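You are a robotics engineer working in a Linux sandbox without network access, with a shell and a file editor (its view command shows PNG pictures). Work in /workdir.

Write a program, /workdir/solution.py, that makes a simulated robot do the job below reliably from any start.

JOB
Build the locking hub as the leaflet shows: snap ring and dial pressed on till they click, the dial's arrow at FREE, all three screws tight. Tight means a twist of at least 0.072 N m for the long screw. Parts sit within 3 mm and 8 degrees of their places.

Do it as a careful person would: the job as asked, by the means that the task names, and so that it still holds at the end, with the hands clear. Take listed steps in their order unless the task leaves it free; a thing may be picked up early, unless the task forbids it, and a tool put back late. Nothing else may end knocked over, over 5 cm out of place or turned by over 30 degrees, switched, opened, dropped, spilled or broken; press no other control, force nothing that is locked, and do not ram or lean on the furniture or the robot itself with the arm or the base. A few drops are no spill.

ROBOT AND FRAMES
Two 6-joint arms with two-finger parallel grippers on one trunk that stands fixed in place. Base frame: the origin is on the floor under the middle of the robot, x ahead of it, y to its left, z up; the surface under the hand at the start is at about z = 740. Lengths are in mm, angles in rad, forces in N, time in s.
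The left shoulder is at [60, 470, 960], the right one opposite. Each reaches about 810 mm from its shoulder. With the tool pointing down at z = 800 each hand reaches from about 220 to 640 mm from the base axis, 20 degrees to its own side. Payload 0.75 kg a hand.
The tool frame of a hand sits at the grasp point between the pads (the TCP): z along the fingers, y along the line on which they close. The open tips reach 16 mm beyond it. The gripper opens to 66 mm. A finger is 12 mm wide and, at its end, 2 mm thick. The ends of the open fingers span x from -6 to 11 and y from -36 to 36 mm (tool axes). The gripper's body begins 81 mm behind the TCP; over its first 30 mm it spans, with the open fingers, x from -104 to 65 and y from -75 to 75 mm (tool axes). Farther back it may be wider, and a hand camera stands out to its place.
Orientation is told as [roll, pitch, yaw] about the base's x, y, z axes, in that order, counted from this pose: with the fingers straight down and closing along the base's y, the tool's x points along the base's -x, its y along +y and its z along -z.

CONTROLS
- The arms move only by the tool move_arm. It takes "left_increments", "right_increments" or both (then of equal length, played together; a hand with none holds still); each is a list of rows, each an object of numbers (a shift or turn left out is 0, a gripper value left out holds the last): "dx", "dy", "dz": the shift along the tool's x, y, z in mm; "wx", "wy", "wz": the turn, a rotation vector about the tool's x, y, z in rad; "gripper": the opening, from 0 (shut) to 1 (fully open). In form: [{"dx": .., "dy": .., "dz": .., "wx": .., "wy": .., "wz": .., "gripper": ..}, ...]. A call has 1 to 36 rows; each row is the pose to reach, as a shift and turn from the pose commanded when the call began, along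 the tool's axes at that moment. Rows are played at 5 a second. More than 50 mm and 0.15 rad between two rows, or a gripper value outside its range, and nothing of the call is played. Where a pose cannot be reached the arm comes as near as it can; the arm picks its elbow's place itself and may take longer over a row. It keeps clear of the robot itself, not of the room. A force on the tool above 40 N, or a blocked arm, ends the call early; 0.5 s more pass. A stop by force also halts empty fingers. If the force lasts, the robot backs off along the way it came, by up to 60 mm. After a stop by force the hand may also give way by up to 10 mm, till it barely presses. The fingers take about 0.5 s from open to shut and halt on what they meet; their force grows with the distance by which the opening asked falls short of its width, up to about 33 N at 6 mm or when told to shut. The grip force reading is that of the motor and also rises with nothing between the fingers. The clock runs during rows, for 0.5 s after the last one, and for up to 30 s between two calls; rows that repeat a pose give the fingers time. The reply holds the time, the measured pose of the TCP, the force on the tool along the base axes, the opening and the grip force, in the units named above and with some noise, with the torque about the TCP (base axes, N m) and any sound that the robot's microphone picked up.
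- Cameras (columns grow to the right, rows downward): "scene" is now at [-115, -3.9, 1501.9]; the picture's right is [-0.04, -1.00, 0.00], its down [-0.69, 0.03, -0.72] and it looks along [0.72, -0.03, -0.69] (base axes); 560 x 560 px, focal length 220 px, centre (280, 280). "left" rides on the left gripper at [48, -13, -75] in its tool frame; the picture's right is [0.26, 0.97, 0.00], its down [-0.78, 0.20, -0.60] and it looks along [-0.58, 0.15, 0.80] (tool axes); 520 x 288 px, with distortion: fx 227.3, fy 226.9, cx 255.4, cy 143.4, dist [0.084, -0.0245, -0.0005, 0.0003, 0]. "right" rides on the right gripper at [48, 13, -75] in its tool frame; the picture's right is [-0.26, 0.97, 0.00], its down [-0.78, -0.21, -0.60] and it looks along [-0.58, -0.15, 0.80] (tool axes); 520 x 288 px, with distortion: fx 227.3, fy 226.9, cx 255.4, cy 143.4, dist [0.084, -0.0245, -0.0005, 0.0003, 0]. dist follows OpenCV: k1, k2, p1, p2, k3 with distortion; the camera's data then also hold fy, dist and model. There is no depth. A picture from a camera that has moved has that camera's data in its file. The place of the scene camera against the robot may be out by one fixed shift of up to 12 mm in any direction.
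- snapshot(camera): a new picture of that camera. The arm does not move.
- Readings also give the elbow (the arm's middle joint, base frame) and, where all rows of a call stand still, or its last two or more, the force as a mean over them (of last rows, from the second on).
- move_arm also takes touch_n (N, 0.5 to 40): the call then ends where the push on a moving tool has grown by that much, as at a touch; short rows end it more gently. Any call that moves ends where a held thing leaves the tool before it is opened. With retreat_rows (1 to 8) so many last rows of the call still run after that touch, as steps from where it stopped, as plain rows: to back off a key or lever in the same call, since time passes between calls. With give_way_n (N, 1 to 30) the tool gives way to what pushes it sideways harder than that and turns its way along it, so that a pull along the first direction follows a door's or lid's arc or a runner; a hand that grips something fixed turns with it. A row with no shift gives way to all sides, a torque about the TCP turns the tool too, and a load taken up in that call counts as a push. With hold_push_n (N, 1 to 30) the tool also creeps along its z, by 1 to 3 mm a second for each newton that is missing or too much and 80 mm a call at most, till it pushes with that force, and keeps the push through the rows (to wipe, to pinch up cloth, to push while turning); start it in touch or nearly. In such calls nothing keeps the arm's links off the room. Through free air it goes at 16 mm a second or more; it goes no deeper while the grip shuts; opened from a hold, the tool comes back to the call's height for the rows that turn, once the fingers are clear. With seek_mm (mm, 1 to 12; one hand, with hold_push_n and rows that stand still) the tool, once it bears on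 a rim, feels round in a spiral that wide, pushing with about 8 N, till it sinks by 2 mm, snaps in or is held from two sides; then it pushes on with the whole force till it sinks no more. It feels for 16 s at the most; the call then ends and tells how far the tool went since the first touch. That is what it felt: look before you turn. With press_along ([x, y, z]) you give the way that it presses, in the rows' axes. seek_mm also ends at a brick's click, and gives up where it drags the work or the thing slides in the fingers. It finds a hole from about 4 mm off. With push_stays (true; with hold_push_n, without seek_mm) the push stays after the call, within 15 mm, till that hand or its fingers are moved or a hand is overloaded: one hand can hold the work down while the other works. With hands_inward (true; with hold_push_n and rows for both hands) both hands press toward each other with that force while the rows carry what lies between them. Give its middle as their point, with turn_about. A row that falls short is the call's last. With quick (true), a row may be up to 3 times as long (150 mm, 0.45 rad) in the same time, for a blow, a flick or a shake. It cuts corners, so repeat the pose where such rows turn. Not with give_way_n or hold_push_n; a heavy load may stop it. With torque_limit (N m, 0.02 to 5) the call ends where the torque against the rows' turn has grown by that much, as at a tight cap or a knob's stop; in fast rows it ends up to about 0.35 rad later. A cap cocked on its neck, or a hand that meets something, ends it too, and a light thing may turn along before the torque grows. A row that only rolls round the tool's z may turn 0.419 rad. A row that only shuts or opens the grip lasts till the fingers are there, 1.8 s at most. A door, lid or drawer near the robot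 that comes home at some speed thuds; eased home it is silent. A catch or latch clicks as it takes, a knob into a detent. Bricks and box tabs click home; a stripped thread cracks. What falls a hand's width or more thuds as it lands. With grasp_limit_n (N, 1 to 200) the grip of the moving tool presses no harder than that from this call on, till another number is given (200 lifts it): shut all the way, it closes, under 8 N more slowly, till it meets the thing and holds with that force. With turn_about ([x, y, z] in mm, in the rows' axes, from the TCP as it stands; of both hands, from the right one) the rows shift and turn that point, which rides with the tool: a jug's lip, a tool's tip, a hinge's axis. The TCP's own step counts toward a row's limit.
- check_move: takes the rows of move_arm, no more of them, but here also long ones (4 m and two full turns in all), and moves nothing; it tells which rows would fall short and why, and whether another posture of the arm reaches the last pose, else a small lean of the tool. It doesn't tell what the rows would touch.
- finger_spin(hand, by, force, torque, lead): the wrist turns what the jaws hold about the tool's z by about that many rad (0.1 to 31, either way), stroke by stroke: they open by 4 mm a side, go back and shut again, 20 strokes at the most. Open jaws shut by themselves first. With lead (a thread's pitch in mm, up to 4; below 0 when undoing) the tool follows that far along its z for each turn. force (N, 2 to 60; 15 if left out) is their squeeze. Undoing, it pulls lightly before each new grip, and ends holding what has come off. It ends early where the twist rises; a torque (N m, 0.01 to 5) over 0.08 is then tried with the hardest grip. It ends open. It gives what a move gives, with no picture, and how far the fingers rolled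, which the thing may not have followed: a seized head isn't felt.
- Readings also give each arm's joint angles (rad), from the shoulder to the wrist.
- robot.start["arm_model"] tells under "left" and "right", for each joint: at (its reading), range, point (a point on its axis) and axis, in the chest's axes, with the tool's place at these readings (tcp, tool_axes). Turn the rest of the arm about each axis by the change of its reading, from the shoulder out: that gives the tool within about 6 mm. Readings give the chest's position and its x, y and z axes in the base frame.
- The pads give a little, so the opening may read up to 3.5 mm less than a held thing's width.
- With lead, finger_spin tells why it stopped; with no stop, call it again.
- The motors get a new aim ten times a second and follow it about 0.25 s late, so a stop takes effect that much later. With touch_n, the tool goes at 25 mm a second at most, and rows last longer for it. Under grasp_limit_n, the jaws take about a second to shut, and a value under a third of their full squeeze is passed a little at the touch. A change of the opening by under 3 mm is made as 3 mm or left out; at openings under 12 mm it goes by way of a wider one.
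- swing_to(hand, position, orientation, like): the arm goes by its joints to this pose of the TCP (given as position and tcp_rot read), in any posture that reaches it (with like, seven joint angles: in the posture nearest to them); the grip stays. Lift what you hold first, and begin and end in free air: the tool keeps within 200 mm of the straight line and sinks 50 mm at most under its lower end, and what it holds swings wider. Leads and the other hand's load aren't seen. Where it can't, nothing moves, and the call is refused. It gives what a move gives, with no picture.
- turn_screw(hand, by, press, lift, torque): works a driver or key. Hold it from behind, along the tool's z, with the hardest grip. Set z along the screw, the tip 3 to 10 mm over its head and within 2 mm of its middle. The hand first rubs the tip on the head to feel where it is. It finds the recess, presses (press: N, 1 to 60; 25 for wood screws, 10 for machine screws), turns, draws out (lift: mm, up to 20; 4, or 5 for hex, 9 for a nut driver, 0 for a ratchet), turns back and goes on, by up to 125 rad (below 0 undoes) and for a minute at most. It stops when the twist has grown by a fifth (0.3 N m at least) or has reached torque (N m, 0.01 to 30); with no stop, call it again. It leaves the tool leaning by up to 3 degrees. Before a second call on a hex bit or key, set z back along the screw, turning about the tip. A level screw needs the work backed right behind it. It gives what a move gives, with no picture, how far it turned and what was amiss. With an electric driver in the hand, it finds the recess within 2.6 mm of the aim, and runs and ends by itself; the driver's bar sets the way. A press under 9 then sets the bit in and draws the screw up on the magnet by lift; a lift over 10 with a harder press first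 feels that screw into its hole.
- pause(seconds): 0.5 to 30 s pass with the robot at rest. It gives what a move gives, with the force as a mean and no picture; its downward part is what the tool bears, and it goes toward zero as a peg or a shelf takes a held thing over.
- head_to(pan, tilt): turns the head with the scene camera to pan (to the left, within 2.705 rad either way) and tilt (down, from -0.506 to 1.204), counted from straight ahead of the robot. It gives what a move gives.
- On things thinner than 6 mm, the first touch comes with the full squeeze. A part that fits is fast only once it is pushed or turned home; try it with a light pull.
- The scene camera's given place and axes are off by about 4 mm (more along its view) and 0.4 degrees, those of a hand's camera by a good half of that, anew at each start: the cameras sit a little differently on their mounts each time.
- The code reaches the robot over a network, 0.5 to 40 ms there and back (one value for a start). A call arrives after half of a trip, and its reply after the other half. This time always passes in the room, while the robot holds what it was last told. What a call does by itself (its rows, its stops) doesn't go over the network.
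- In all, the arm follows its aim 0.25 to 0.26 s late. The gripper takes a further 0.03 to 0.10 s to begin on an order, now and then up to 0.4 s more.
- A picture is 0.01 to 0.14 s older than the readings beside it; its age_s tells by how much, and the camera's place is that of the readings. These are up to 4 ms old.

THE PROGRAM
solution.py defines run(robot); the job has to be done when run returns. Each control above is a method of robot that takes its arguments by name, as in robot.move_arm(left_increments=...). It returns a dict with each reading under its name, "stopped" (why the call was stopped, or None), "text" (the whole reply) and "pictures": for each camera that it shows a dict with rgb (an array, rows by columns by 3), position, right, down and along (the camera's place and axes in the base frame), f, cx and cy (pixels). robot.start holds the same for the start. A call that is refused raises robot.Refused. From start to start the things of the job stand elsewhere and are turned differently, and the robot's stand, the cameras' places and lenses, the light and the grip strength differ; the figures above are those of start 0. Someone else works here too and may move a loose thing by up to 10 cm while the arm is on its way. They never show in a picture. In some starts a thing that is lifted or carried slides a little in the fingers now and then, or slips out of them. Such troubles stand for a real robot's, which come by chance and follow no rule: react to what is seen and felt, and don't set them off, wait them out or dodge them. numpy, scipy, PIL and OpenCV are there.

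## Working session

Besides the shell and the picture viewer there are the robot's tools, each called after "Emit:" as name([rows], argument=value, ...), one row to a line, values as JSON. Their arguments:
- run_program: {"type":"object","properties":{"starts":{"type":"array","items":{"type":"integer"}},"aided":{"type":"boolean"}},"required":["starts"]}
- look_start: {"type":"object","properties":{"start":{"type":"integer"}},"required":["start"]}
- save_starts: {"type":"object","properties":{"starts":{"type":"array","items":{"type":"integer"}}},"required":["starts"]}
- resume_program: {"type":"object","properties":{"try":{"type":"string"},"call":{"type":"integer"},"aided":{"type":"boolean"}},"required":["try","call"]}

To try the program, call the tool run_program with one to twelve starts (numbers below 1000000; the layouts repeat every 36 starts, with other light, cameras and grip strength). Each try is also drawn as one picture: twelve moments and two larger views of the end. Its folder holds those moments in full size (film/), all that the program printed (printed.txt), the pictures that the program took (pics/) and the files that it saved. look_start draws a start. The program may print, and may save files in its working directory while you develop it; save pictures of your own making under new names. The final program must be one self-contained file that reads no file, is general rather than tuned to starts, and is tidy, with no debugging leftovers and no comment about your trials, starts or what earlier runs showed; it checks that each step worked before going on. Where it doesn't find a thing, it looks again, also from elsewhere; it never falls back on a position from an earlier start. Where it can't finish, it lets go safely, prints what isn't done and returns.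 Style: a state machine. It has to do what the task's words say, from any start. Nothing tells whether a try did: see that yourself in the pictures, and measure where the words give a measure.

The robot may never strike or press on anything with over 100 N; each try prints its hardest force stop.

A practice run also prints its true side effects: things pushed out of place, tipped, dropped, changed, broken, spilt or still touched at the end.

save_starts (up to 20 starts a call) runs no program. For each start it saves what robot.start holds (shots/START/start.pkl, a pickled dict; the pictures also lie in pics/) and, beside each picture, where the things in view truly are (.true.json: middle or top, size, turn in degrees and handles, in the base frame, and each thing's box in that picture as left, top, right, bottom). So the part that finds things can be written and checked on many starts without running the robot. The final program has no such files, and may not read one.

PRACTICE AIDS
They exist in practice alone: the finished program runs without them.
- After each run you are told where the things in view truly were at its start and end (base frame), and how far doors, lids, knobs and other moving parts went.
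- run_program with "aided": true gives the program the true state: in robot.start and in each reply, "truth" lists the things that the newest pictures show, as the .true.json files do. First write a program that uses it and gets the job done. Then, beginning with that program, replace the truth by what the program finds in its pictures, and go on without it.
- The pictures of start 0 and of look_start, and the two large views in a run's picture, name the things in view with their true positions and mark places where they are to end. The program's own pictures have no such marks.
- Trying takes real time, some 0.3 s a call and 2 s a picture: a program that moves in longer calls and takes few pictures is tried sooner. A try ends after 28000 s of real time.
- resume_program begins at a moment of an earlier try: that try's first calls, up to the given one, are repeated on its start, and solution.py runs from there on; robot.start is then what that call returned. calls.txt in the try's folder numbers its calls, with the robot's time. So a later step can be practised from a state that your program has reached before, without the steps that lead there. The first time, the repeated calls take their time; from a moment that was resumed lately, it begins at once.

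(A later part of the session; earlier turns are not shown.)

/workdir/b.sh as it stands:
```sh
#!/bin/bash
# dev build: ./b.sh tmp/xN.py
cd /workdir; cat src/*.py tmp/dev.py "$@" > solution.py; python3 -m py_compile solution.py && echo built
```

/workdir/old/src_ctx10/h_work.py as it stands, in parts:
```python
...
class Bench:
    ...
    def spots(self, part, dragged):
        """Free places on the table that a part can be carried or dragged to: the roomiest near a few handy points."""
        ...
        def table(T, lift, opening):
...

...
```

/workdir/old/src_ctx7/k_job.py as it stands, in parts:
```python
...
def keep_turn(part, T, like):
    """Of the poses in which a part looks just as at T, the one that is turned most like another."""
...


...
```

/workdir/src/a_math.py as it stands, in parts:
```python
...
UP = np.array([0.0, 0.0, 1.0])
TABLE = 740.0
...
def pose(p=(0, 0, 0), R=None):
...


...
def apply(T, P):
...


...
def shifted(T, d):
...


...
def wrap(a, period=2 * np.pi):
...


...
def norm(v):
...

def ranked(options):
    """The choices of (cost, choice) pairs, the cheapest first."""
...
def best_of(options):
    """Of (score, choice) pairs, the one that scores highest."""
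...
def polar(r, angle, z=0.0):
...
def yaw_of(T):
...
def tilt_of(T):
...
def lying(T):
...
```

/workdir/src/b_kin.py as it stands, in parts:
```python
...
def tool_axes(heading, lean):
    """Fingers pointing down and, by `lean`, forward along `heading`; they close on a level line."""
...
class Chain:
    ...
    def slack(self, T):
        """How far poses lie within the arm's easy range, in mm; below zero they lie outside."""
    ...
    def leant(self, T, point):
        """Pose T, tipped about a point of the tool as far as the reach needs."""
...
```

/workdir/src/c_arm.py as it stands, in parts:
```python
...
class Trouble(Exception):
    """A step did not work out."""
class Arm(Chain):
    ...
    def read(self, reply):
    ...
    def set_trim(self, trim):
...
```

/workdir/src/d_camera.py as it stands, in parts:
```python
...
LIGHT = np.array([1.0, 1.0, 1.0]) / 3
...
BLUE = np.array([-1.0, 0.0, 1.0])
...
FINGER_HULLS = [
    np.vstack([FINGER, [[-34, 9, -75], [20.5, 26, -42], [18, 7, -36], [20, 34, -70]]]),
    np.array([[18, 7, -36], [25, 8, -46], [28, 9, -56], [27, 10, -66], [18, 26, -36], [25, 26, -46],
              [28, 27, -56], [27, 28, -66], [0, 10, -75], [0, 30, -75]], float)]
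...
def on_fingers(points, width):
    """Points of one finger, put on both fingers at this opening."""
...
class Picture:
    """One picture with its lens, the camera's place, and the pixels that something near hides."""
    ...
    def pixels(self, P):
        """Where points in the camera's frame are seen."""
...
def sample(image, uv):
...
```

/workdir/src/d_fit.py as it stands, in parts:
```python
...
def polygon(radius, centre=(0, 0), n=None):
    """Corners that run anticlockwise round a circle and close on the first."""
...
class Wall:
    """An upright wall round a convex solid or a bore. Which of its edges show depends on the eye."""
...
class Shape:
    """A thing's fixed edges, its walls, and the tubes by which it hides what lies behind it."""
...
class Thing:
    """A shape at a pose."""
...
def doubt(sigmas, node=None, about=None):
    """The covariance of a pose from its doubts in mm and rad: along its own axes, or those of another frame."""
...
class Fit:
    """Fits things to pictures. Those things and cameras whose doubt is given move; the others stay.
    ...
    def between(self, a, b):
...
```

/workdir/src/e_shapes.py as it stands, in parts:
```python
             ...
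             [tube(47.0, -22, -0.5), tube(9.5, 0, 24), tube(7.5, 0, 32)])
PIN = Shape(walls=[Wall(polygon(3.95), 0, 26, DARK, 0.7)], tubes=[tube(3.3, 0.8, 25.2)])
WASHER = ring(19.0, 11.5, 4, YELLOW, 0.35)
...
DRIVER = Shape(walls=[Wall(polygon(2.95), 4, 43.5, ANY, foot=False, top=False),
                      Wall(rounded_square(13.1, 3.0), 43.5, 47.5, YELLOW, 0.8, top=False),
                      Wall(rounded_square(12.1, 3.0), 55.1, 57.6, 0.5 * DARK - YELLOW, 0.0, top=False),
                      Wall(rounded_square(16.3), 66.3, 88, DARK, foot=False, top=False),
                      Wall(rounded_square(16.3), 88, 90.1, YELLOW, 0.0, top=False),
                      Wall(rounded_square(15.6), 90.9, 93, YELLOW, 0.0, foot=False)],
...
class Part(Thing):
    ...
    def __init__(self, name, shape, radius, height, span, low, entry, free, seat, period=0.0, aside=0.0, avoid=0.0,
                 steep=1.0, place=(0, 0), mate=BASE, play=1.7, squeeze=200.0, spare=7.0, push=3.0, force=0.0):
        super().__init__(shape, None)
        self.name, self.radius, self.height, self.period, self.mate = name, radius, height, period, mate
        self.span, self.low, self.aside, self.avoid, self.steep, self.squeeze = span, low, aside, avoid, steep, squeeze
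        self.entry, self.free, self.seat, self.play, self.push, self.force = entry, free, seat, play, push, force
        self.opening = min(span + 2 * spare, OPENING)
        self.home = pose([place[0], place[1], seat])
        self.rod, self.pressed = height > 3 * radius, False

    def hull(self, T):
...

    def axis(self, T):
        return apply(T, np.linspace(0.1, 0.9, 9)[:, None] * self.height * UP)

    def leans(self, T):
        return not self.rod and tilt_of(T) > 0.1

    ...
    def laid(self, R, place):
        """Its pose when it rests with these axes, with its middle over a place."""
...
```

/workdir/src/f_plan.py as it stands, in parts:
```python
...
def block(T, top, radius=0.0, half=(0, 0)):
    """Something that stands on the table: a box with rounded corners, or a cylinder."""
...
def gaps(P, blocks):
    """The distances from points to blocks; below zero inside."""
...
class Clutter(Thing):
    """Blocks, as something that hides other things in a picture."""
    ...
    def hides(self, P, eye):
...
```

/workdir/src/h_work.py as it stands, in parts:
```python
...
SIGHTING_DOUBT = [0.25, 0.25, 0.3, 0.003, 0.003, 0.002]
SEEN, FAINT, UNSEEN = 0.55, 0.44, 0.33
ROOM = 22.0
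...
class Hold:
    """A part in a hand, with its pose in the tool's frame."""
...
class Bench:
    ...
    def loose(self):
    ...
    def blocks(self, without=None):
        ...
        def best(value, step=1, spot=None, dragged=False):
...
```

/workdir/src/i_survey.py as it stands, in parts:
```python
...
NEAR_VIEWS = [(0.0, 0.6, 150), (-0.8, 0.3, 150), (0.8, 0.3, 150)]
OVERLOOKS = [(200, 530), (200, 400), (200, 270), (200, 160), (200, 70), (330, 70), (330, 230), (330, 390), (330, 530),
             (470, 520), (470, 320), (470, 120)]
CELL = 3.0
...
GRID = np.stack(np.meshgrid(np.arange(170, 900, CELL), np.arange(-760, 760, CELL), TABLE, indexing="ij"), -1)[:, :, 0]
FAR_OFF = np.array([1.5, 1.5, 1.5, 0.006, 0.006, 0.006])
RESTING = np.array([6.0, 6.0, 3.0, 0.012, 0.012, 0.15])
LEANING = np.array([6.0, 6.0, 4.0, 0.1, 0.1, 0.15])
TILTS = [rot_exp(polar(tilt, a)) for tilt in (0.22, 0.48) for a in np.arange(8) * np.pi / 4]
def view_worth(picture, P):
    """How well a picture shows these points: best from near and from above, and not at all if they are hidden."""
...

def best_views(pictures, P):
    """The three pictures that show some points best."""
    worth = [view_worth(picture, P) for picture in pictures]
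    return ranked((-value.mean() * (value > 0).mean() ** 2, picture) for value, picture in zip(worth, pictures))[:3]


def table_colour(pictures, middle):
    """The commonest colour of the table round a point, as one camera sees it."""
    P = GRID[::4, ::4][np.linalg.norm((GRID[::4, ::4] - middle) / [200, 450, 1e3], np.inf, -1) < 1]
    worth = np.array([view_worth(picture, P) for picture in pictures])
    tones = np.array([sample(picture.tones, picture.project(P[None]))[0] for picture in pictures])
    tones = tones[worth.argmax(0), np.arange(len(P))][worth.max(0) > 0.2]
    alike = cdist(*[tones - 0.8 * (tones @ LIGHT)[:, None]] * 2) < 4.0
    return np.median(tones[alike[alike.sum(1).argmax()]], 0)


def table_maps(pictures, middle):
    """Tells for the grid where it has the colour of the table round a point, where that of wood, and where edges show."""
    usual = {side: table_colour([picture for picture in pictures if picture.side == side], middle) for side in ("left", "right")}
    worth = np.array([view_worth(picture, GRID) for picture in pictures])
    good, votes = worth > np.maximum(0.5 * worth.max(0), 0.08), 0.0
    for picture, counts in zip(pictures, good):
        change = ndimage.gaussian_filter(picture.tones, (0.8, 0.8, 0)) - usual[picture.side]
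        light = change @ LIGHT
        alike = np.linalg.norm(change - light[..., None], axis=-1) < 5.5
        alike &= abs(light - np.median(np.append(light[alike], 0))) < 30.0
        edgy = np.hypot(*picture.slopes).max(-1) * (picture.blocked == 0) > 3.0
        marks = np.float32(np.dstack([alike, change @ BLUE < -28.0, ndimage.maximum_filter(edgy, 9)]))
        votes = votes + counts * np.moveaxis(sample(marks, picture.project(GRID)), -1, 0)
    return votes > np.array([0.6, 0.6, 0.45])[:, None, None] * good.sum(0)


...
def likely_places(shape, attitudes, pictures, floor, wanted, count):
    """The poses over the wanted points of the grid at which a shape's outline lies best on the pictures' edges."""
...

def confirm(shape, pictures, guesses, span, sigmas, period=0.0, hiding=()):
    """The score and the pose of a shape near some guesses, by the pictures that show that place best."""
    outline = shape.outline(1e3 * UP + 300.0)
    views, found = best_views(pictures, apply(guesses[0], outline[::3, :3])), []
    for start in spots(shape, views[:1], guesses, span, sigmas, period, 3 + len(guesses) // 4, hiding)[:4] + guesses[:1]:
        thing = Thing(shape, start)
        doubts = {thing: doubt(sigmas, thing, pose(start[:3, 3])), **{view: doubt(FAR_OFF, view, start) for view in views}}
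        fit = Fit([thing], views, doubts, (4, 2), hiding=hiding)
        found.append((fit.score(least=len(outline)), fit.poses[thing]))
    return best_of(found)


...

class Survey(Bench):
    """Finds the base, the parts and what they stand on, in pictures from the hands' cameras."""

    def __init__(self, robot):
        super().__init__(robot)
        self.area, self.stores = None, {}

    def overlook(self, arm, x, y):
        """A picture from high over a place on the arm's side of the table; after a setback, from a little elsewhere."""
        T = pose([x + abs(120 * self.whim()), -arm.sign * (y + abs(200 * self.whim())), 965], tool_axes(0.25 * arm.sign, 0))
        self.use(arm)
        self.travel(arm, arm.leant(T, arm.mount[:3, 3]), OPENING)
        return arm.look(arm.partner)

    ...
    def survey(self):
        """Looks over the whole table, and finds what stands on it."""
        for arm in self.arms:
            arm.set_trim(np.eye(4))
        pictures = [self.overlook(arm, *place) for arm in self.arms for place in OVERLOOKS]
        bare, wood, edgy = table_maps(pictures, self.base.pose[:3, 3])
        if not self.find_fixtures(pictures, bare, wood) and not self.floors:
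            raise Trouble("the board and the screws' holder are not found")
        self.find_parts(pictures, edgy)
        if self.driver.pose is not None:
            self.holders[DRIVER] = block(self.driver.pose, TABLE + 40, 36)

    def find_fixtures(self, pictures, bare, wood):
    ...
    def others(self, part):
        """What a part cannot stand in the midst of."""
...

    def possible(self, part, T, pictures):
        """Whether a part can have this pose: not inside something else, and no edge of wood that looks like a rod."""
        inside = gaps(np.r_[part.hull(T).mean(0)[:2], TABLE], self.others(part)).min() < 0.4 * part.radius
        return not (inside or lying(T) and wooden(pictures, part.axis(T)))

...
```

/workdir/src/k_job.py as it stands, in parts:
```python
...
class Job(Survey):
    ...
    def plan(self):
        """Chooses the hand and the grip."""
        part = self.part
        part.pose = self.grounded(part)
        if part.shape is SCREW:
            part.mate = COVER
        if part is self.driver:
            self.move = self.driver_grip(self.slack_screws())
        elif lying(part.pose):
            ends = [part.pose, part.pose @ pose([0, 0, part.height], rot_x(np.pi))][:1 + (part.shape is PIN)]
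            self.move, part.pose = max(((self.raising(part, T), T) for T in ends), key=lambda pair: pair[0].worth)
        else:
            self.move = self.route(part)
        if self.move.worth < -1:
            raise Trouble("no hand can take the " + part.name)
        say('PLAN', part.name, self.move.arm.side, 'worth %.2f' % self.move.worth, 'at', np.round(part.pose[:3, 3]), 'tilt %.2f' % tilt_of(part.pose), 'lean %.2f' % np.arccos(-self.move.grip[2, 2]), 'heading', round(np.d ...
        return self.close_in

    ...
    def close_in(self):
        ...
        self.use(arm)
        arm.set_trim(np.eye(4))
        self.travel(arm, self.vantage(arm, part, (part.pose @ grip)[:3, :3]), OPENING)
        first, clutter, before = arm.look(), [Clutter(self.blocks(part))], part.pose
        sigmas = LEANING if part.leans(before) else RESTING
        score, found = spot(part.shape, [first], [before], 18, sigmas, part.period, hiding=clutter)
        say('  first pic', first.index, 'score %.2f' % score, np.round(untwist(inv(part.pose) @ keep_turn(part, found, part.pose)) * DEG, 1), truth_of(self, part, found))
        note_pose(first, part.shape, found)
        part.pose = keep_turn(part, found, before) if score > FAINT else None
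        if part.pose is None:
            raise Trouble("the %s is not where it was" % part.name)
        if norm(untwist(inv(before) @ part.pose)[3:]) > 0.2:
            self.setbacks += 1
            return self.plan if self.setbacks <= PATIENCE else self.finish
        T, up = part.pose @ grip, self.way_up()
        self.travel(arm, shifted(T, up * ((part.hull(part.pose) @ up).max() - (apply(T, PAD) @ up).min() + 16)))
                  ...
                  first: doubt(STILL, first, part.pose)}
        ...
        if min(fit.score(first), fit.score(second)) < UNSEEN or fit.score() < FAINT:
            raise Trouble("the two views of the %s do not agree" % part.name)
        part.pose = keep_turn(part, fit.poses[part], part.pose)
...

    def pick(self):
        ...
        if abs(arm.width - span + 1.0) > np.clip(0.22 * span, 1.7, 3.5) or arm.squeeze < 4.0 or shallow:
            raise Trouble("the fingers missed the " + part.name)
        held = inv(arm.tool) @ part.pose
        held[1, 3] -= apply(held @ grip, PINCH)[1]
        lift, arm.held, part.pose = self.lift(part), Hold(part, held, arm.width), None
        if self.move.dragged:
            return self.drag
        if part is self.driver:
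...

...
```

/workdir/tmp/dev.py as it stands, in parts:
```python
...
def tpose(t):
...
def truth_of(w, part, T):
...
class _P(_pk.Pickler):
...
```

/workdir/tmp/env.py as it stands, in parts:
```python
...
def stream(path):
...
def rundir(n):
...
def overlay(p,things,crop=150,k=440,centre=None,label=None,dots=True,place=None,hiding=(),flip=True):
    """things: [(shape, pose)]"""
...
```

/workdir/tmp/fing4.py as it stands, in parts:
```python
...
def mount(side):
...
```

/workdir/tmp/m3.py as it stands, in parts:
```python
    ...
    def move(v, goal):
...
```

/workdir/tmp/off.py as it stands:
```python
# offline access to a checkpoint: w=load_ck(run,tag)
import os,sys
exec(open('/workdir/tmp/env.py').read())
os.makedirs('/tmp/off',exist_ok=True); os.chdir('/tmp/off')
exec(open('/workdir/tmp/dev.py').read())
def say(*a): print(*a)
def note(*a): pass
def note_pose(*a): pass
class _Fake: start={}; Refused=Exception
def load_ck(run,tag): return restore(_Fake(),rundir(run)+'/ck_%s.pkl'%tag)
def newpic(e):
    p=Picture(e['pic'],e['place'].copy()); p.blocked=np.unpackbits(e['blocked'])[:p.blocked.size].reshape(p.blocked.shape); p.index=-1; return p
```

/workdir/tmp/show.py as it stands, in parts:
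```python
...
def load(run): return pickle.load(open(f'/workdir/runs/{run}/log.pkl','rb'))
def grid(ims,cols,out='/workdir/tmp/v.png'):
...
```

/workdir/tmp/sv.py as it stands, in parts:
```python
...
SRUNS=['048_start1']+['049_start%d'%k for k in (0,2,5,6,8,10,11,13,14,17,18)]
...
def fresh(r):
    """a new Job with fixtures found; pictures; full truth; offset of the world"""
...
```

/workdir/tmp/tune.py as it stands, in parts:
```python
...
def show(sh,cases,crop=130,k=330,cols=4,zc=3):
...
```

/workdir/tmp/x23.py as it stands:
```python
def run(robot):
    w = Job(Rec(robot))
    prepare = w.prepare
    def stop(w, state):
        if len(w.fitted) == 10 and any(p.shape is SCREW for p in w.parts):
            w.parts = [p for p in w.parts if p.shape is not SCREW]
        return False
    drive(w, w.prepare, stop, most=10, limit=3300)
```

```bash
cd /workdir && python3 - <<'EOF'
p='/workdir/src/i_survey.py'; s=open(p).read()
def rep(a,b,new):
    global s
    i=s.index(a); j=s.index(b,i) if b else len(s); s=s[:i]+new+s[j:]
rep("def best_views","def table_colour",'''def best_views(pictures, P, count=3, hiding=()):
    """The few pictures that show some points best and well; one at least."""
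    views = []
    for picture in pictures:
        worth = view_worth(picture, P)
        for other in hiding if worth.any() else ():
            worth = worth * (1 - 0.7 * other.shape.hides(P, picture.pose[:3, 3]))
        views.append((-worth.mean() * (worth > 0).mean() ** 2, picture))
    return ranked(views)[:np.clip(sum(cost < -0.12 for cost, _ in views), 1, count)]


''')
rep("def table_maps","    worth = np.array([view_worth(picture, GRID)",'''def table_maps(pictures, middle):
    """Tells for the grid where it has the colour of the table round a point, where that of wood, and where edges show.

    From here on, the pictures' tones count from the table's.
    """
    usual = {side: table_colour([picture for picture in pictures if picture.side == side], middle) for side in ("left", "right")}
''')
s=s.replace('''        change = ndimage.gaussian_filter(picture.tones, (0.8, 0.8, 0)) - usual[picture.side]
''','''        picture.tones -= usual[picture.side]
        change = ndimage.gaussian_filter(picture.tones, (0.8, 0.8, 0))
''')
rep("def confirm","class Survey",'''def rod_bonus(fit, rod):
    """What the tones inside a rod's outline add to its score: lying, it is no edge of wood; a pin that stands is dark."""
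    axis = np.arange(3, 24, 3)[None, :, None] * UP
    tones = np.array([np.median(sample(view.tones, view.pixels(apply(fit.between(view, rod), axis)))[0], 0)
                      for view in fit.poses if isinstance(view, Picture)])
    if lying(fit.poses[rod]):
        return -0.25 * np.mean(tones @ BLUE < -15.0)
    return (rod.shape is PIN) * (0.35 * np.mean(abs(tones @ LIGHT + 52.0) < 16.0) - 0.2)


def confirm(shape, pictures, guesses, span, sigmas, period=0.0, hiding=()):
    """The score and the pose of a shape near some guesses, by the pictures that show that place best."""
    outline, count = shape.outline(1e3 * UP + 300.0), 5 if shape is PIN else 3
    views, found = best_views(pictures, apply(guesses[0], outline[::5, :3]), count, hiding), []
    for start in spots(shape, views[:1], guesses, span, sigmas, period, 3 + len(guesses) // 4, hiding)[:4] + guesses[:1]:
        thing = Thing(shape, start)
        doubts = {thing: doubt(sigmas, thing, pose(start[:3, 3])), **{view: doubt(FAR_OFF, view, start) for view in views}}
        fit = Fit([thing], views, doubts, (4, 2), hiding=hiding)
        found.append((fit.score(least=0.45 * count * len(outline)) + rod_bonus(fit, thing), fit.poses[thing]))
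    return best_of(found)


''')
s=s.replace('''        self.find_parts(pictures, edgy)
        if self.driver.pose is not None:
            self.holders[DRIVER] = block(self.driver.pose, TABLE + 40, 36)
''','''        self.find_parts(pictures, edgy)
''')
rep("    def possible",None,'''    def possible(self, part, T):
        return gaps(np.r_[part.hull(T).mean(0)[:2], TABLE], self.others(part)).min() > 0.4 * part.radius

    def weigh_up(self, part, pictures, guesses, floor):
        """The scores and the poses of a part near some guesses. Beside a step, it may lean on that."""
        hiding = [Clutter(self.blocks(part))]
        found = [confirm(part.shape, pictures, [T], 9, LEANING if part.leans(T) else RESTING, part.period, hiding) for T in guesses]
        found = [(score, T) for score, T in found if self.possible(part, T)]
        for k, T in enumerate(ranked((-score, T) for score, T in found if score > 0.18)[:4]):
            place = part.hull(T).mean(0)
            heights = floor[np.hypot(*(floor - place)[..., :2].T).T < part.radius + 22][:, 2]
            if np.ptp(heights) > 0 and not part.rod and (k == 0 or best_of(found)[0] < SURE):
                guesses = [part.laid(R, [*place[:2], heights.min()]) for R in TILTS]
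                score, S = confirm(part.shape, pictures, guesses, 15, LEANING, part.period, hiding)
                found += [(score - 0.04, S)] * bool(part.leans(S) and self.possible(part, S))
        return found

    def follow_lead(self, part):
        """Takes a part to be at the next place at which it may have been seen."""
        part.leads = [T for T in part.leads if self.possible(part, T)]
        part.pose = part.leads.pop(0) if part.leads else None

    def find_parts(self, pictures, edgy):
        """Finds each loose part: where it was, or else, the large ones first, in its store or anywhere on the table."""
        grounds, to_edge = self.grounds(), CELL * ndimage.distance_transform_edt(~edgy)
        floor = GRID + UP * np.where(gaps(GRID - UP, grounds) < 0, grounds[:, 6] - TABLE, 0).max(-1, keepdims=True)
        for part in self.loose():
            score, T = best_of(self.weigh_up(part, pictures, [] if part.pose is None else [part.pose], floor))
            if part.pose is not None: say(' expected', part.name, '%.2f' % score); part.score = score
            part.pose = T if score > SEEN else None
        for part in sorted((part for part in self.loose() if part.pose is None), key=lambda part: -part.radius):
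            wanted = self.area & (to_edge < part.radius) & (gaps(GRID, self.others(part)).min(-1) > 0.5 * part.radius)
            found = self.weigh_up(part, pictures, self.stores.get(part.shape, []), floor)
            for axes in part.attitudes() if best_of(found)[0] < FAINT else []:
                if best_of(found)[0] < SURE:
                    attitudes = [part.laid(R, np.zeros(3)) for R in axes]
                    places = likely_places(part.shape, attitudes, pictures, floor, wanted, 6 + len(axes))
                    found += self.weigh_up(part, pictures, places, floor)
            part.leads, least = [], max(UNSEEN, best_of(found)[0] - 0.25)
            for T in ranked((-score, T) for score, T in found if score > least):
                if len(part.leads) < 5 and all(norm((T - lead)[:2, 3]) > 12 for lead in part.leads):
                    part.leads.append(T)
            self.follow_lead(part)
            part.score = best_of(found)[0]; say(' sought', part.name, '%.2f' % part.score, len(part.leads), None if part.pose is None else (np.round(part.pose[:3, 3]), round(np.degrees(tilt_of(part.pose)))), '' if part.pose is None else truth_of(self, part, part.pose))
            if part is self.driver and part.pose is not None:
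                self.holders.setdefault(DRIVER, block(part.pose, TABLE + 40, 36))
''')
open(p,'w').write(s)
p='/workdir/src/h_work.py'; s=open(p).read()
s=s.replace("SEEN, FAINT, UNSEEN = 0.55, 0.44, 0.33","SURE, SEEN, FAINT, UNSEEN = 0.72, 0.55, 0.44, 0.33")
open(p,'w').write(s)
p='/workdir/src/e_shapes.py'; s=open(p).read()
s=s.replace("self.rod, self.pressed = height > 3 * radius, False","self.rod, self.pressed, self.leads = height > 3 * radius, False, []")
s=s.replace("PIN = Shape(walls=[Wall(polygon(3.95), 0, 26","PIN = Shape(walls=[Wall(polygon(3.95, n=28), 0, 26")
i=s.index("    def axis(self"); j=s.index("    def leans"); s=s[:i]+s[j:]
open(p,'w').write(s)
EOF
cat > tmp/t3.py <<'EOF'
exec(open('/workdir/tmp/sv.py').read())
def say(*a): pass
for r in [SRUNS[int(k)] for k in sys.argv[1].split(',')]:
    w,pics,edgy,truth,OFF=fresh(r); t1=time.time(); print(r,'fixtures' if w.floors else 'NO FIXTURES')
    w.find_parts(pics,edgy)
    for p in (*w.parts,w.driver):
        ts=[t for t in truth if t['name']==p.name]
        def err(T):
            c=p.hull(T).mean(0)-OFF; t=min(ts,key=lambda t:norm(c-t['centre'])); return c-t['centre'],t
        s=''
        if p.pose is not None:
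            e,t=err(p.pose); s='err %s tilt %d/%d'%(np.round(e),np.degrees(tilt_of(p.pose)),t['tilt'])
            if p.period: s+=' yaw %d'%np.degrees(wrap(yaw_of(p.pose)-np.radians(t['yaw']+90),p.period))
            s+=' leads %s'%[round(norm(err(T)[0])) for T in p.leads]
        bad=p.pose is None or norm(e)>11
        if bad or len(sys.argv)>2 or p.score<0.6 or (p is not w.driver and max(t['tilt'],np.degrees(tilt_of(p.pose)))>3): print('  ','BAD' if bad else '',p.name,'%.2f'%p.score,s)
    print('  t %.1f'%(time.time()-t1),flush=True)
    with open(rundir(r)+'/ck_found.pkl','wb') as f: _P(f).dump((0,w))
EOF
export OMP_NUM_THREADS=1 OPENBLAS_NUM_THREADS=1
python3 tmp/t3.py 0,1,2,3,4,5 > tmp/o1.txt 2>&1 & python3 tmp/t3.py 6,7,8,9,10,11 > tmp/o2.txt 2>&1 ; wait; cat tmp/o1.txt tmp/o2.txt
```

```text
048_start1 fixtures
    dowel pin 0.93 err [-1. -1.  0.] tilt 89/90 leads [15]
   BAD drive gear 0.40 err [ 425. -647.   -7.] tilt 0/24 yaw 29 leads [794, 777, 745]
   BAD hub body 0.31 
    nylon cam 0.56 err [ 1. -3.  2.] tilt 0/0 leads []
    long screw 0.57 err [-0. -0.  0.] tilt 0/0 leads []
  t 63.4
049_start0 fixtures
   BAD return spring 0.16 
   BAD nylon cam 0.34 err [-115.  843.    9.] tilt 29/0 leads []
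    stubby screwdriver 0.59 err [-2.  4. -2.] tilt 0/84 yaw 29 leads []
  t 63.3
049_start2 fixtures
    stubby screwdriver 0.57 err [-1.  1. -2.] tilt 0/84 yaw 14 leads []
  t 66.3
049_start5 fixtures
    dowel pin 0.75 err [-0.  1.  2.] tilt 89/90 leads [205]
    snap ring 0.34 err [-1.  0.  1.] tilt 0/0 leads []
    long screw 0.57 err [3. 4. 1.] tilt 0/0 leads []
    stubby screwdriver 0.58 err [ 7.  6. -1.] tilt 1/84 yaw 22 leads []
  t 71.0
049_start6 fixtures
    return spring 0.64 err [-3.  0. -2.] tilt 18/12 leads []
    long screw 0.54 err [-7.  2.  0.] tilt 0/0 leads [2]
    long screw 0.53 err [-0.  2. -0.] tilt 0/0 leads []
  t 58.0
049_start8 fixtures
    bronze thrust washer 0.51 err [-1.  0. -0.] tilt 0/0 leads []
    drive gear 0.65 err [ 0. -0. -1.] tilt 16/16 yaw -1 leads []
    clutch ring 0.57 err [ 1. -0. -1.] tilt 0/0 yaw -1 leads [319]
    long screw 0.58 err [-1. -1.  1.] tilt 0/0 leads [2]
    long screw 0.56 err [-1. -1.  1.] tilt 0/0 leads []
    stubby screwdriver 0.54 err [ 0.  3. -1.] tilt 0/84 yaw 1 leads []
  t 74.7
049_start10 fixtures
    drive gear 0.62 err [-2.  3. -1.] tilt 30/32 yaw -10 leads []
    snap ring 0.55 err [-2. -0.  1.] tilt 0/0 leads []
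    return spring 0.82 err [-2.  0.  3.] tilt 21/20 leads []
  t 51.3
049_start11 fixtures
    drive gear 0.68 err [-4.  0.  2.] tilt 14/15 yaw 0 leads []
    long screw 0.58 err [-0. -1.  2.] tilt 0/0 leads [2]
    long screw 0.53 err [2. 1. 0.] tilt 0/0 leads []
  t 53.8
049_start13 fixtures
    drive gear 0.72 err [-3.  2.  2.] tilt 31/28 yaw -7 leads []
    long screw 0.58 err [-1.  2. -1.] tilt 0/0 leads [3]
    long screw 0.57 err [1. 3. 0.] tilt 0/0 leads []
  t 52.2
049_start14 fixtures
    drive gear 0.70 err [-2.  0.  2.] tilt 26/26 yaw -1 leads []
    return spring 0.82 err [-3.  1.  2.] tilt 28/29 leads []
    clutch ring 0.40 err [ 1. -2. -4.] tilt 0/0 yaw 3 leads []
    nylon cam 0.56 err [ 1.  0. -1.] tilt 0/0 leads [471]
  t 57.1
049_start17 fixtures
   BAD nylon cam 0.32 
  t 59.8
049_start18 fixtures
    return spring 0.78 err [-0.  1.  3.] tilt 11/11 leads []
    clutch ring 0.59 err [3. 0. 0.] tilt 0/0 yaw 2 leads [226]
    nylon cam 0.57 err [ 7. -2.  1.] tilt 0/0 leads [699]
    long screw 0.57 err [2. 2. 1.] tilt 0/0 leads [7]
    long screw 0.50 err [ 5.  4. -0.] tilt 0/0 leads []
    hub dial 0.57 err [ 5. -2.  0.] tilt 0/0 yaw 0 leads []
    stubby screwdriver 0.59 err [ 7.  4. -3.] tilt 0/84 yaw 13 leads []
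  t 53.5
```

```bash
cd /workdir && cat > tmp/t6.py <<'EOF'
exec(open('/workdir/tmp/sv.py').read())
def say(*a): pass
ims=[]
for r,names in (('048_start1',('drive gear','hub body')),('049_start0',('return spring','nylon cam')),('049_start17',('nylon cam',)),('049_start5',('snap ring',)),('049_start14',('clutch ring',))):
    w,pics,edgy,truth,OFF=fresh(r)
    for n in names:
        part=[p for p in w.parts if p.name==n][0]; t=[t for t in truth if t['name']==n][0]; T=shifted(tpose(t),OFF)
        P=apply(T,part.shape.outline(1e3*UP+300.)[::5,:3]); cl=[Clutter(w.blocks(part))]
        ws=[view_worth(p,P) for p in pics]
        print(r,n,t['centre'],t['tilt'],sorted([(round(v.mean(),2),round((v>0).mean(),2)) for v in ws])[::-1][:5],len(best_views(pics,P,3,cl)))
        s,S=confirm(part.shape,pics,[T],9,RESTING,part.period,cl); print('   confirm %.2f'%s,S[:3,3]-T[:3,3])
        row=[overlay(v,[(part.shape,S)],110,220,label=n) for v in best_views(pics,P,3,cl)]
        ims+=(row+[np.zeros((220,220,3),'u1')]*3)[:3]
grid(ims,6)
EOF
python3 tmp/t6.py
```

```text
048_start1 drive gear [278.0, 482.0, 756.0] 24 [(np.float64(0.88), np.float64(1.0)), (np.float64(0.0), np.float64(0.0)), (np.float64(0.0), np.float64(0.0)), (np.float64(0.0), np.float64(0.0)), (np.float64(0.0), np.float64(0.0))] 1
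   confirm 0.50 [-1.24  3.12  0.56]
048_start1 hub body [346.0, 5.0, 757.0] 0 [(np.float64(0.47), np.float64(0.34)), (np.float64(0.39), np.float64(0.44)), (np.float64(0.38), np.float64(0.34)), (np.float64(0.37), np.float64(0.45)), (np.float64(0.33), np.float64(0.43))] 1
   confirm 0.24 [-0.16 -0.19  1.57]
049_start0 return spring [363.0, 305.0, 753.0] 0 [(np.float64(0.88), np.float64(1.0)), (np.float64(0.66), np.float64(1.0)), (np.float64(0.55), np.float64(1.0)), (np.float64(0.11), np.float64(1.0)), (np.float64(0.07), np.float64(0.16))] 3
   confirm 0.79 [-1.53  0.27  4.  ]
049_start0 nylon cam [481.0, -543.0, 753.0] 0 [(np.float64(0.45), np.float64(0.58)), (np.float64(0.27), np.float64(0.5)), (np.float64(0.08), np.float64(0.29)), (np.float64(0.07), np.float64(0.54)), (np.float64(0.06), np.float64(1.0))] 1
   confirm 0.31 [-0.69 -2.09 -1.01]
049_start17 nylon cam [331.0, -523.0, 753.0] 0 [(np.float64(0.33), np.float64(0.54)), (np.float64(0.2), np.float64(0.25)), (np.float64(0.06), np.float64(1.0)), (np.float64(0.0), np.float64(0.0)), (np.float64(0.0), np.float64(0.0))] 1
   confirm 0.30 [ 0.64 -1.58  0.61]
049_start5 snap ring [344.0, 231.0, 767.0] 0 [(np.float64(0.91), np.float64(0.93)), (np.float64(0.4), np.float64(0.53)), (np.float64(0.21), np.float64(0.33)), (np.float64(0.21), np.float64(0.33)), (np.float64(0.14), np.float64(0.73))] 1
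   confirm 0.33 [-1.43  0.19  1.13]
049_start14 clutch ring [323.0, -289.0, 747.0] 0 [(np.float64(0.53), np.float64(1.0)), (np.float64(0.3), np.float64(0.46)), (np.float64(0.15), np.float64(0.21)), (np.float64(0.12), np.float64(0.14)), (np.float64(0.09), np.float64(0.89))] 1
   confirm 0.41 [ 0.12 -0.34 -1.43]
```

View /workdir/tmp/v.png

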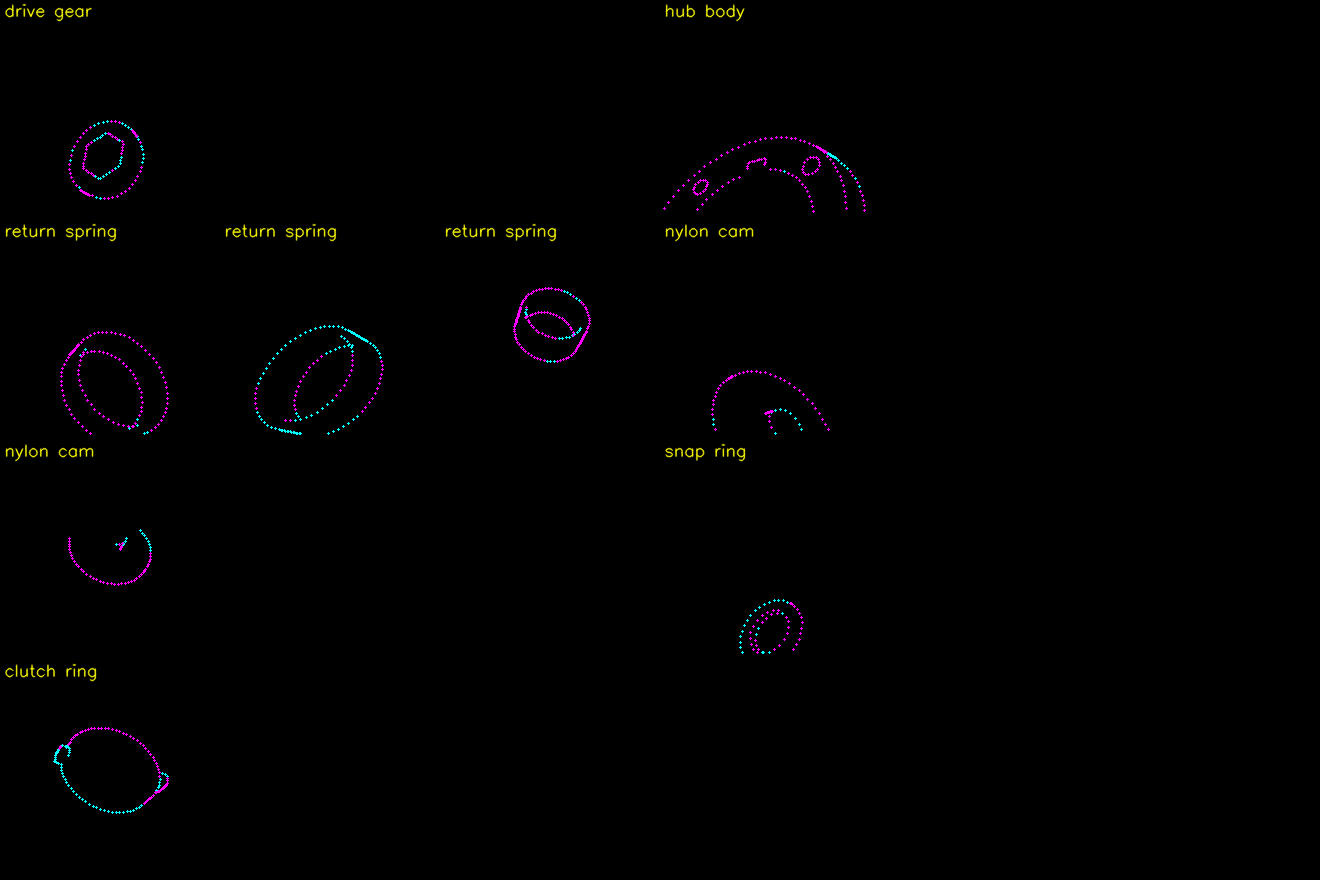

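```bash
cd /workdir && sed -i 's/^Picture.rgb=property.*/Picture.rgb=property(lambda p:np.clip(np.exp((p.tones+(300 if p.tones.mean()<100 else 0))\/60)-25,0,255))/' tmp/env.py && cat > tmp/t9.py <<'EOF'
exec(open('/workdir/tmp/off.py').read())
AT=pickle.load(open('/workdir/tmp/alltruth.pkl','rb')); TR=pickle.load(open('/workdir/tmp/truths.pkl','rb'))
pts={}
for k,ts in list(TR.items())+[(k,v[1]) for k,v in AT.items()]:
    for t in ts: pts.setdefault(t['name'],[]).append(t['centre'][:2])
for n,P in pts.items(): P=np.array(P); print(n,P.min(0),P.max(0))
w=load_ck(50,'c0'); E=stream(rundir(50)+'/pics.pkl')
arm=w.arms[1]; arm.offsets[:]=0; arm.set_trim(np.eye(4)); e=[e for e in E if e['side']=='right'][0]
G=np.array([[x,y,750.] for x in range(240,721,20) for y in range(-640,641,20)])
G=G[(np.hypot(G[:,0]-60,abs(G[:,1])-470)<720)]
ring_=np.array([polar(35,a) for a in np.arange(6)*np.pi/3])
def blank(width):
    p=Picture(e['pic'],arm.mount.copy()); p.tones=p.tones[:1,:1]; 
    for H in FINGER_HULLS:
        for V in on_fingers(H,width): p.cover(V)
    return p
B={wd:blank(wd) for wd in (0,66)}
print({k:b.blocked.mean() for k,b in B.items()})
def cover(T,wd):
    p=B[wd]; p.pose=T@arm.mount
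    v=view_worth(p,G[:,None]+ring_); return np.minimum(v.mean(1),0.55)*(v>0).all(1)
def mirror(v):
    idx={tuple(g[:2]):i for i,g in enumerate(G)}; return v[[idx[(g[0],-g[1])] for g in G]]
M=mirror(np.arange(len(G)))
def stats(V):
    A=np.sort(np.vstack([V,V[:,M]]),0)[::-1]; return [(A[k]>0.2).mean().round(3) for k in range(4)]
old=np.array([cover(arm.leant(pose([x,-y,965],tool_axes(.25,0)),arm.mount[:3,3]),66) for x,y in OVERLOOKS]); print('old',stats(old))
old=np.array([cover(arm.leant(pose([x,-y,965],tool_axes(.25,0)),arm.mount[:3,3]),0) for x,y in OVERLOOKS]); print('old shut',stats(old))
for wd in (0,66):
  for z in (965,):
    C=[(x,y,h,l) for x in (200,260,330,400,470) for y in range(70,631,70) for h in (-0.3,0.25,0.8) for l in (0,0.2)]
    Ts=[pose([x,-y,z],tool_axes(h,l)) for x,y,h,l in C]; ok=[k for k,T in enumerate(Ts) if arm.slack(T)>5]
    V=np.array([cover(Ts[k],wd) for k in ok]); chosen=[]
    def val(ix):
        A=np.sort(np.vstack([V[ix],V[ix][:,M],np.zeros((4,len(G)))]),0)[::-1][:4]; return (np.array([3,2.5,1.5,.4])@np.sqrt(A)).mean()
    for n in range(16):
        chosen.append(max(range(len(ok)),key=lambda k:val(chosen+[k])))
        if n in (11,13,15):
            for rep in range(2):
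                for i in range(len(chosen)): chosen[i]=max(range(len(ok)),key=lambda k:val(chosen[:i]+[k]+chosen[i+1:]))
            print(wd,z,n+1,stats(V[chosen]),'%.2f'%val(chosen),sorted(C[ok[k]] for k in chosen))
EOF
python3 tmp/t9.py
```

```text
dowel pin [271. -72.] [682. 504.]
bronze thrust washer [302. 134.] [436. 381.]
drive gear [278.  -8.] [517. 482.]
return spring [ 310. -128.] [623. 460.]
hub body [ 314. -413.] [608. 142.]
clutch ring [ 267. -467.] [ 441. -115.]
nylon cam [ 326. -543.] [619. -25.]
hub cover [ 422. -357.] [661.  71.]
snap ring [299.  64.] [429. 313.]
long screw [521.  95.] [647. 342.]
hub dial [ 385. -433.] [651. -72.]
gear board [338. 127.] [470. 368.]
long screw holder [522. 134.] [637. 304.]
stubby screwdriver [ 480. -400.] [658. -96.]
screwdriver holder [ 479. -395.] [657. -93.]
hub leaflet [ 717. -112.] [868. 162.]
{0: np.float64(0.43506944444444445), 66: np.float64(0.35109508547008544)}
old [np.float64(0.985), np.float64(0.862), np.float64(0.643), np.float64(0.336)]
old shut [np.float64(0.847), np.float64(0.581), np.float64(0.312), np.float64(0.155)]
0 965 12 [np.float64(0.99), np.float64(0.901), np.float64(0.534), np.float64(0.158)] 4.24 [(200, 140, 0.25, 0.2), (200, 350, 0.25, 0), (260, 280, -0.3, 0.2), (260, 280, 0.25, 0.2), (260, 490, 0.8, 0.2), (400, 70, 0.8, 0.2), (400, 140, 0.25, 0.2), (400, 350, -0.3, 0.2), (400, 420, 0.8, 0.2), (470, 140, 0.25, 0.2), (470, 420, -0.3, 0.2), (470, 490, 0.8, 0.2)]
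0 965 14 [np.float64(0.989), np.float64(0.917), np.float64(0.71), np.float64(0.359)] 4.52 [(200, 140, 0.25, 0.2), (200, 350, 0.25, 0), (260, 210, -0.3, 0.2), (260, 280, 0.8, 0.2), (260, 490, 0.8, 0.2), (330, 280, -0.3, 0.2), (330, 490, 0.8, 0.2), (400, 70, 0.8, 0.2), (400, 140, 0.25, 0.2), (400, 350, -0.3, 0.2), (400, 420, 0.8, 0.2), (470, 140, 0.25, 0.2), (470, 420, -0.3, 0.2), (470, 490, 0.8, 0.2)]
0 965 16 [np.float64(0.997), np.float64(0.954), np.float64(0.823), np.float64(0.474)] 4.73 [(200, 140, 0.25, 0.2), (200, 350, 0.25, 0), (200, 420, 0.25, 0), (260, 210, -0.3, 0.2), (260, 280, 0.8, 0.2), (260, 490, 0.8, 0.2), (330, 280, -0.3, 0.2), (330, 490, 0.8, 0.2), (400, 70, 0.8, 0.2), (400, 210, 0.25, 0.2), (400, 210, 0.8, 0.2), (400, 350, -0.3, 0.2), (400, 420, 0.8, 0.2), (470, 140, 0.25, 0.2), (470, 420, -0.3, 0.2), (470, 490, 0.8, 0.2)]
66 965 12 [np.float64(0.995), np.float64(0.953), np.float64(0.738), np.float64(0.461)] 4.65 [(200, 70, 0.25, 0), (200, 70, 0.8, 0), (200, 210, 0.25, 0), (200, 350, 0.25, 0), (200, 490, 0.8, 0.2), (330, 70, -0.3, 0), (330, 350, -0.3, 0), (330, 420, -0.3, 0), (330, 490, -0.3, 0), (470, 210, -0.3, 0), (470, 350, 0.8, 0), (470, 420, -0.3, 0)]
66 965 14 [np.float64(1.0), np.float64(0.983), np.float64(0.871), np.float64(0.589)] 4.85 [(200, 70, 0.25, 0), (200, 70, 0.8, 0), (200, 210, 0.25, 0), (200, 350, 0.25, 0), (200, 490, 0.8, 0.2), (330, 70, -0.3, 0), (330, 350, -0.3, 0), (330, 420, -0.3, 0), (330, 490, -0.3, 0), (470, 140, 0.8, 0), (470, 210, -0.3, 0), (470, 350, -0.3, 0), (470, 350, 0.8, 0), (470, 490, -0.3, 0)]
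66 965 16 [np.float64(1.0), np.float64(0.994), np.float64(0.933), np.float64(0.688)] 4.99 [(200, 70, 0.25, 0), (200, 70, 0.8, 0), (200, 210, 0.25, 0), (200, 350, 0.25, 0), (200, 490, 0.8, 0.2), (200, 560, 0.25, 0), (330, 70, -0.3, 0), (330, 350, -0.3, 0), (330, 490, -0.3, 0), (400, 140, -0.3, 0), (470, 140, 0.8, 0), (470, 210, -0.3, 0), (470, 280, 0.8, 0), (470, 350, -0.3, 0), (470, 420, -0.3, 0), (470, 490, -0.3, 0)]
```

```bash
cd /workdir && python3 - <<'EOF'
p='/workdir/src/i_survey.py'; s=open(p).read()
def rep(a,b,new):
    global s
    i=s.index(a); j=s.index(b,i) if b else len(s); s=s[:i]+new+s[j:]
def sub(a,b):
    global s
    assert s.count(a)==1,(a,s.count(a)); s=s.replace(a,b)
rep("OVERLOOKS = ","CELL = ",'''OVERLOOKS = [(200, 560, 0.25), (200, 490, 0.8), (200, 350, 0.25), (200, 210, 0.25), (200, 70, 0.8), (200, 70, 0.25),
             (330, 70, -0.3), (400, 140, -0.3), (470, 210, -0.3), (470, 140, 0.8), (470, 280, 0.8), (470, 350, -0.3),
             (470, 420, -0.3), (470, 490, -0.3), (330, 490, -0.3), (330, 350, -0.3)]
''')
sub("def overlook(self, arm, x, y):","def overlook(self, arm, x, y, heading=0.25):")
sub("tool_axes(0.25 * arm.sign, 0))","tool_axes(heading * arm.sign, 0))")
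rep("        views.append((-worth.mean()","def table_colour",'''        views.append((-worth.mean() * (worth > 0).mean() * (worth.max() > 0.15), picture))
    return ranked(views)[:np.clip(sum(cost < -0.03 for cost, _ in views), 1, count)]


''')
sub("least=0.45 * count","least=0.4 * count")
sub('''            self.follow_lead(part)
            part.score''','''            if best_of(found)[0] > SEEN:
                self.follow_lead(part)
            part.score''')
sub('''            if part is self.driver and part.pose is not None:
                self.holders.setdefault(DRIVER, block(part.pose, TABLE + 40, 36))
''','''        for part in self.loose():
            if part.pose is None:
                self.follow_lead(part)
''')
sub('''        part.pose = part.leads.pop(0) if part.leads else None
''','''        part.pose = part.leads.pop(0) if part.leads else None
        if part is self.driver and part.pose is not None:
            self.holders[DRIVER] = block(part.pose, TABLE + 40, 36)
''')
open(p,'w').write(s)
p='/workdir/src/k_job.py'; s=open(p).read()
sub('''        part.pose = keep_turn(part, found, before) if score > FAINT else None
        if part.pose is None:
            raise Trouble("the %s is not where it was" % part.name)
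''','''        if score < FAINT:
            self.follow_lead(part)
            raise Trouble("the %s is not where it was" % part.name)
        part.pose = keep_turn(part, found, before)
''')
sub('''            raise Trouble("the two views of the %s do not agree" % part.name)''','''            self.doubt_place(part)
            raise Trouble("the two views of the %s do not agree" % part.name)''')
sub('''            raise Trouble("the fingers missed the " + part.name)''','''            self.doubt_place(part)
            raise Trouble("the fingers missed the " + part.name)''')
sub('''        if self.move.worth < -1:
''','''        if self.move.worth < -1:
            self.doubt_place(part)
''')
sub('''Hold(part, held, arm.width), None
''','''Hold(part, held, arm.width), None
        part.leads = []
''')
open(p,'w').write(s)
p='/workdir/src/i_survey.py'; s=open(p).read()
sub('''    def find_parts(self''','''    def doubt_place(self, part):
        """Lets the other places at which a part may have been seen have their turn first."""
        if part.leads:
            part.leads.append(part.pose)
            self.follow_lead(part)

    def find_parts(self''')
open(p,'w').write(s)
EOF
./b.sh tmp/x23.py
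export OMP_NUM_THREADS=1 OPENBLAS_NUM_THREADS=1
(nohup python3 tmp/t3.py 0,1,2,3,4,5 > tmp/o1.txt 2>&1 &) ; (nohup python3 tmp/t3.py 6,7,8,9,10,11 > tmp/o2.txt 2>&1 &); sleep 80; cat tmp/o1.txt tmp/o2.txt
```

```text
built
048_start1 fixtures
    dowel pin 0.93 err [-1. -0.  0.] tilt 89/90 leads [196, 191, 15]
    drive gear 0.72 err [-2.  0.  1.] tilt 25/24 yaw -2 leads []
    nylon cam 0.56 err [ 1. -3.  2.] tilt 0/0 leads [650]
  t 53.8
049_start10 fixtures
    drive gear 0.62 err [-5.  2.  3.] tilt 35/32 yaw -6 leads [12]
    snap ring 0.56 err [-0. -0.  1.] tilt 0/0 leads []
    return spring 0.82 err [-2.  2.  3.] tilt 21/20 leads []
  t 45.4
```

Emit:
run_program(starts=[0,1], aided=true)

```text
start 0: the program ran to its end; ended at 1382 s after 1403 calls; force stops 0; side effects: none; picture: runs/051_start0/film.png
truly, at the start (base frame, mm): dowel pin middle [429.0, 261.0, 765.0], turned 70.0 degrees; bronze thrust washer middle [386.0, 173.0, 766.0], turned -90.0 degrees; drive gear middle [331.0, 19.0, 750.0], turned -38.0 degrees; return spring middle [363.0, 305.0, 753.0], turned -169.0 degrees; hub body middle [412.0, -252.0, 757.0], turned -100.0 degrees; clutch ring middle [359.0, -393.0, 747.0], turned 104.0 degrees; nylon cam middle [481.0, -543.0, 753.0], turned -22.0 degrees; hub cover middle [598.0, -135.0, 750.0], turned -37.0 degrees; snap ring middle [381.0, 103.0, 767.0], turned -90.0 degrees; long screw middle [627.0, 186.0, 784.0], turned -76.0 degrees; long screw middle [637.0, 148.0, 784.0], turned -76.0 degrees; long screw middle [647.0, 109.0, 784.0], turned -76.0 degrees; hub dial middle [506.0, -432.0, 752.0], turned -170.0 degrees; gear board middle [421.0, 163.0, 753.0], turned -90.0 degrees; long screw holder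 middle [637.0, 148.0, 766.0], turned -76.0 degrees
truly, at the end (base frame, mm): hub body middle [495.0, -64.0, 787.0], turned -91.0 degrees; clutch ring middle [494.0, -85.0, 811.0], turned -100.0 degrees; nylon cam middle [481.0, -543.0, 753.0], turned -22.0 degrees; hub cover middle [598.0, -135.0, 750.0], turned -37.0 degrees; hub dial middle [506.0, -432.0, 752.0], turned -170.0 degrees; gear board middle [421.0, 163.0, 753.0], turned -90.0 degrees; stubby screwdriver middle [605.0, -362.0, 794.0], turned -63.0 degrees; screwdriver holder middle [602.0, -360.0, 760.0], turned -56.0 degrees
fitted 7 troubles 3

start 1: the program ran to its end; ended at 670 s after 598 calls; force stops 1, the hardest at 42 N; side effects: none; picture: runs/051_start1/film.png
truly, at the start (base frame, mm): dowel pin middle [433.0, 255.0, 744.0], turned -178.0 degrees; dowel pin middle [436.0, 504.0, 753.0], turned 111.0 degrees; bronze thrust washer middle [320.0, 378.0, 766.0], turned -89.0 degrees; drive gear middle [278.0, 482.0, 756.0], turned 124.0 degrees; return spring middle [487.0, 460.0, 753.0], turned 73.0 degrees; hub body middle [346.0, 5.0, 757.0], turned -169.0 degrees; clutch ring middle [303.0, -130.0, 747.0], turned 70.0 degrees; nylon cam middle [373.0, -269.0, 753.0], turned 86.0 degrees; hub cover middle [500.0, -16.0, 750.0], turned 90.0 degrees; long screw middle [538.0, 214.0, 784.0], turned -94.0 degrees; long screw middle [535.0, 174.0, 784.0], turned -94.0 degrees; hub dial middle [577.0, -116.0, 752.0], turned 77.0 degrees; gear board middle [355.0, 368.0, 753.0], turned -89.0 degrees; long screw holder middle [538.0, 214.0, 766.0], turned -94.0 degrees; stubby screwdriver middle [658.0, -155.0, 794.0], turned -109.0 degrees; screwdriver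 holder middle [657.0, -151.0, 760.0], turned -102.0 degrees
truly, at the end (base frame, mm): dowel pin middle [276.0, -58.0, 744.0], turned -136.0 degrees; return spring middle [487.0, 460.0, 753.0], turned 73.0 degrees; hub body middle [346.0, 5.0, 757.0], turned -169.0 degrees; clutch ring middle [303.0, -130.0, 747.0], turned 70.0 degrees; nylon cam middle [373.0, -269.0, 753.0], turned 86.0 degrees; hub cover middle [500.0, -16.0, 750.0], turned 90.0 degrees; hub dial middle [577.0, -116.0, 752.0], turned 77.0 degrees; long screw holder middle [538.0, 214.0, 766.0], turned -94.0 degrees; stubby screwdriver middle [658.0, -155.0, 794.0], turned -109.0 degrees; screwdriver holder middle [657.0, -151.0, 760.0], turned -102.0 degrees; gear board middle [355.0, 368.0, 753.0], turned -89.0 degrees; washer board middle [375.0, -850.0, 754.0], turned -90.0 degrees
too many troubles
fitted 1 troubles 11
```

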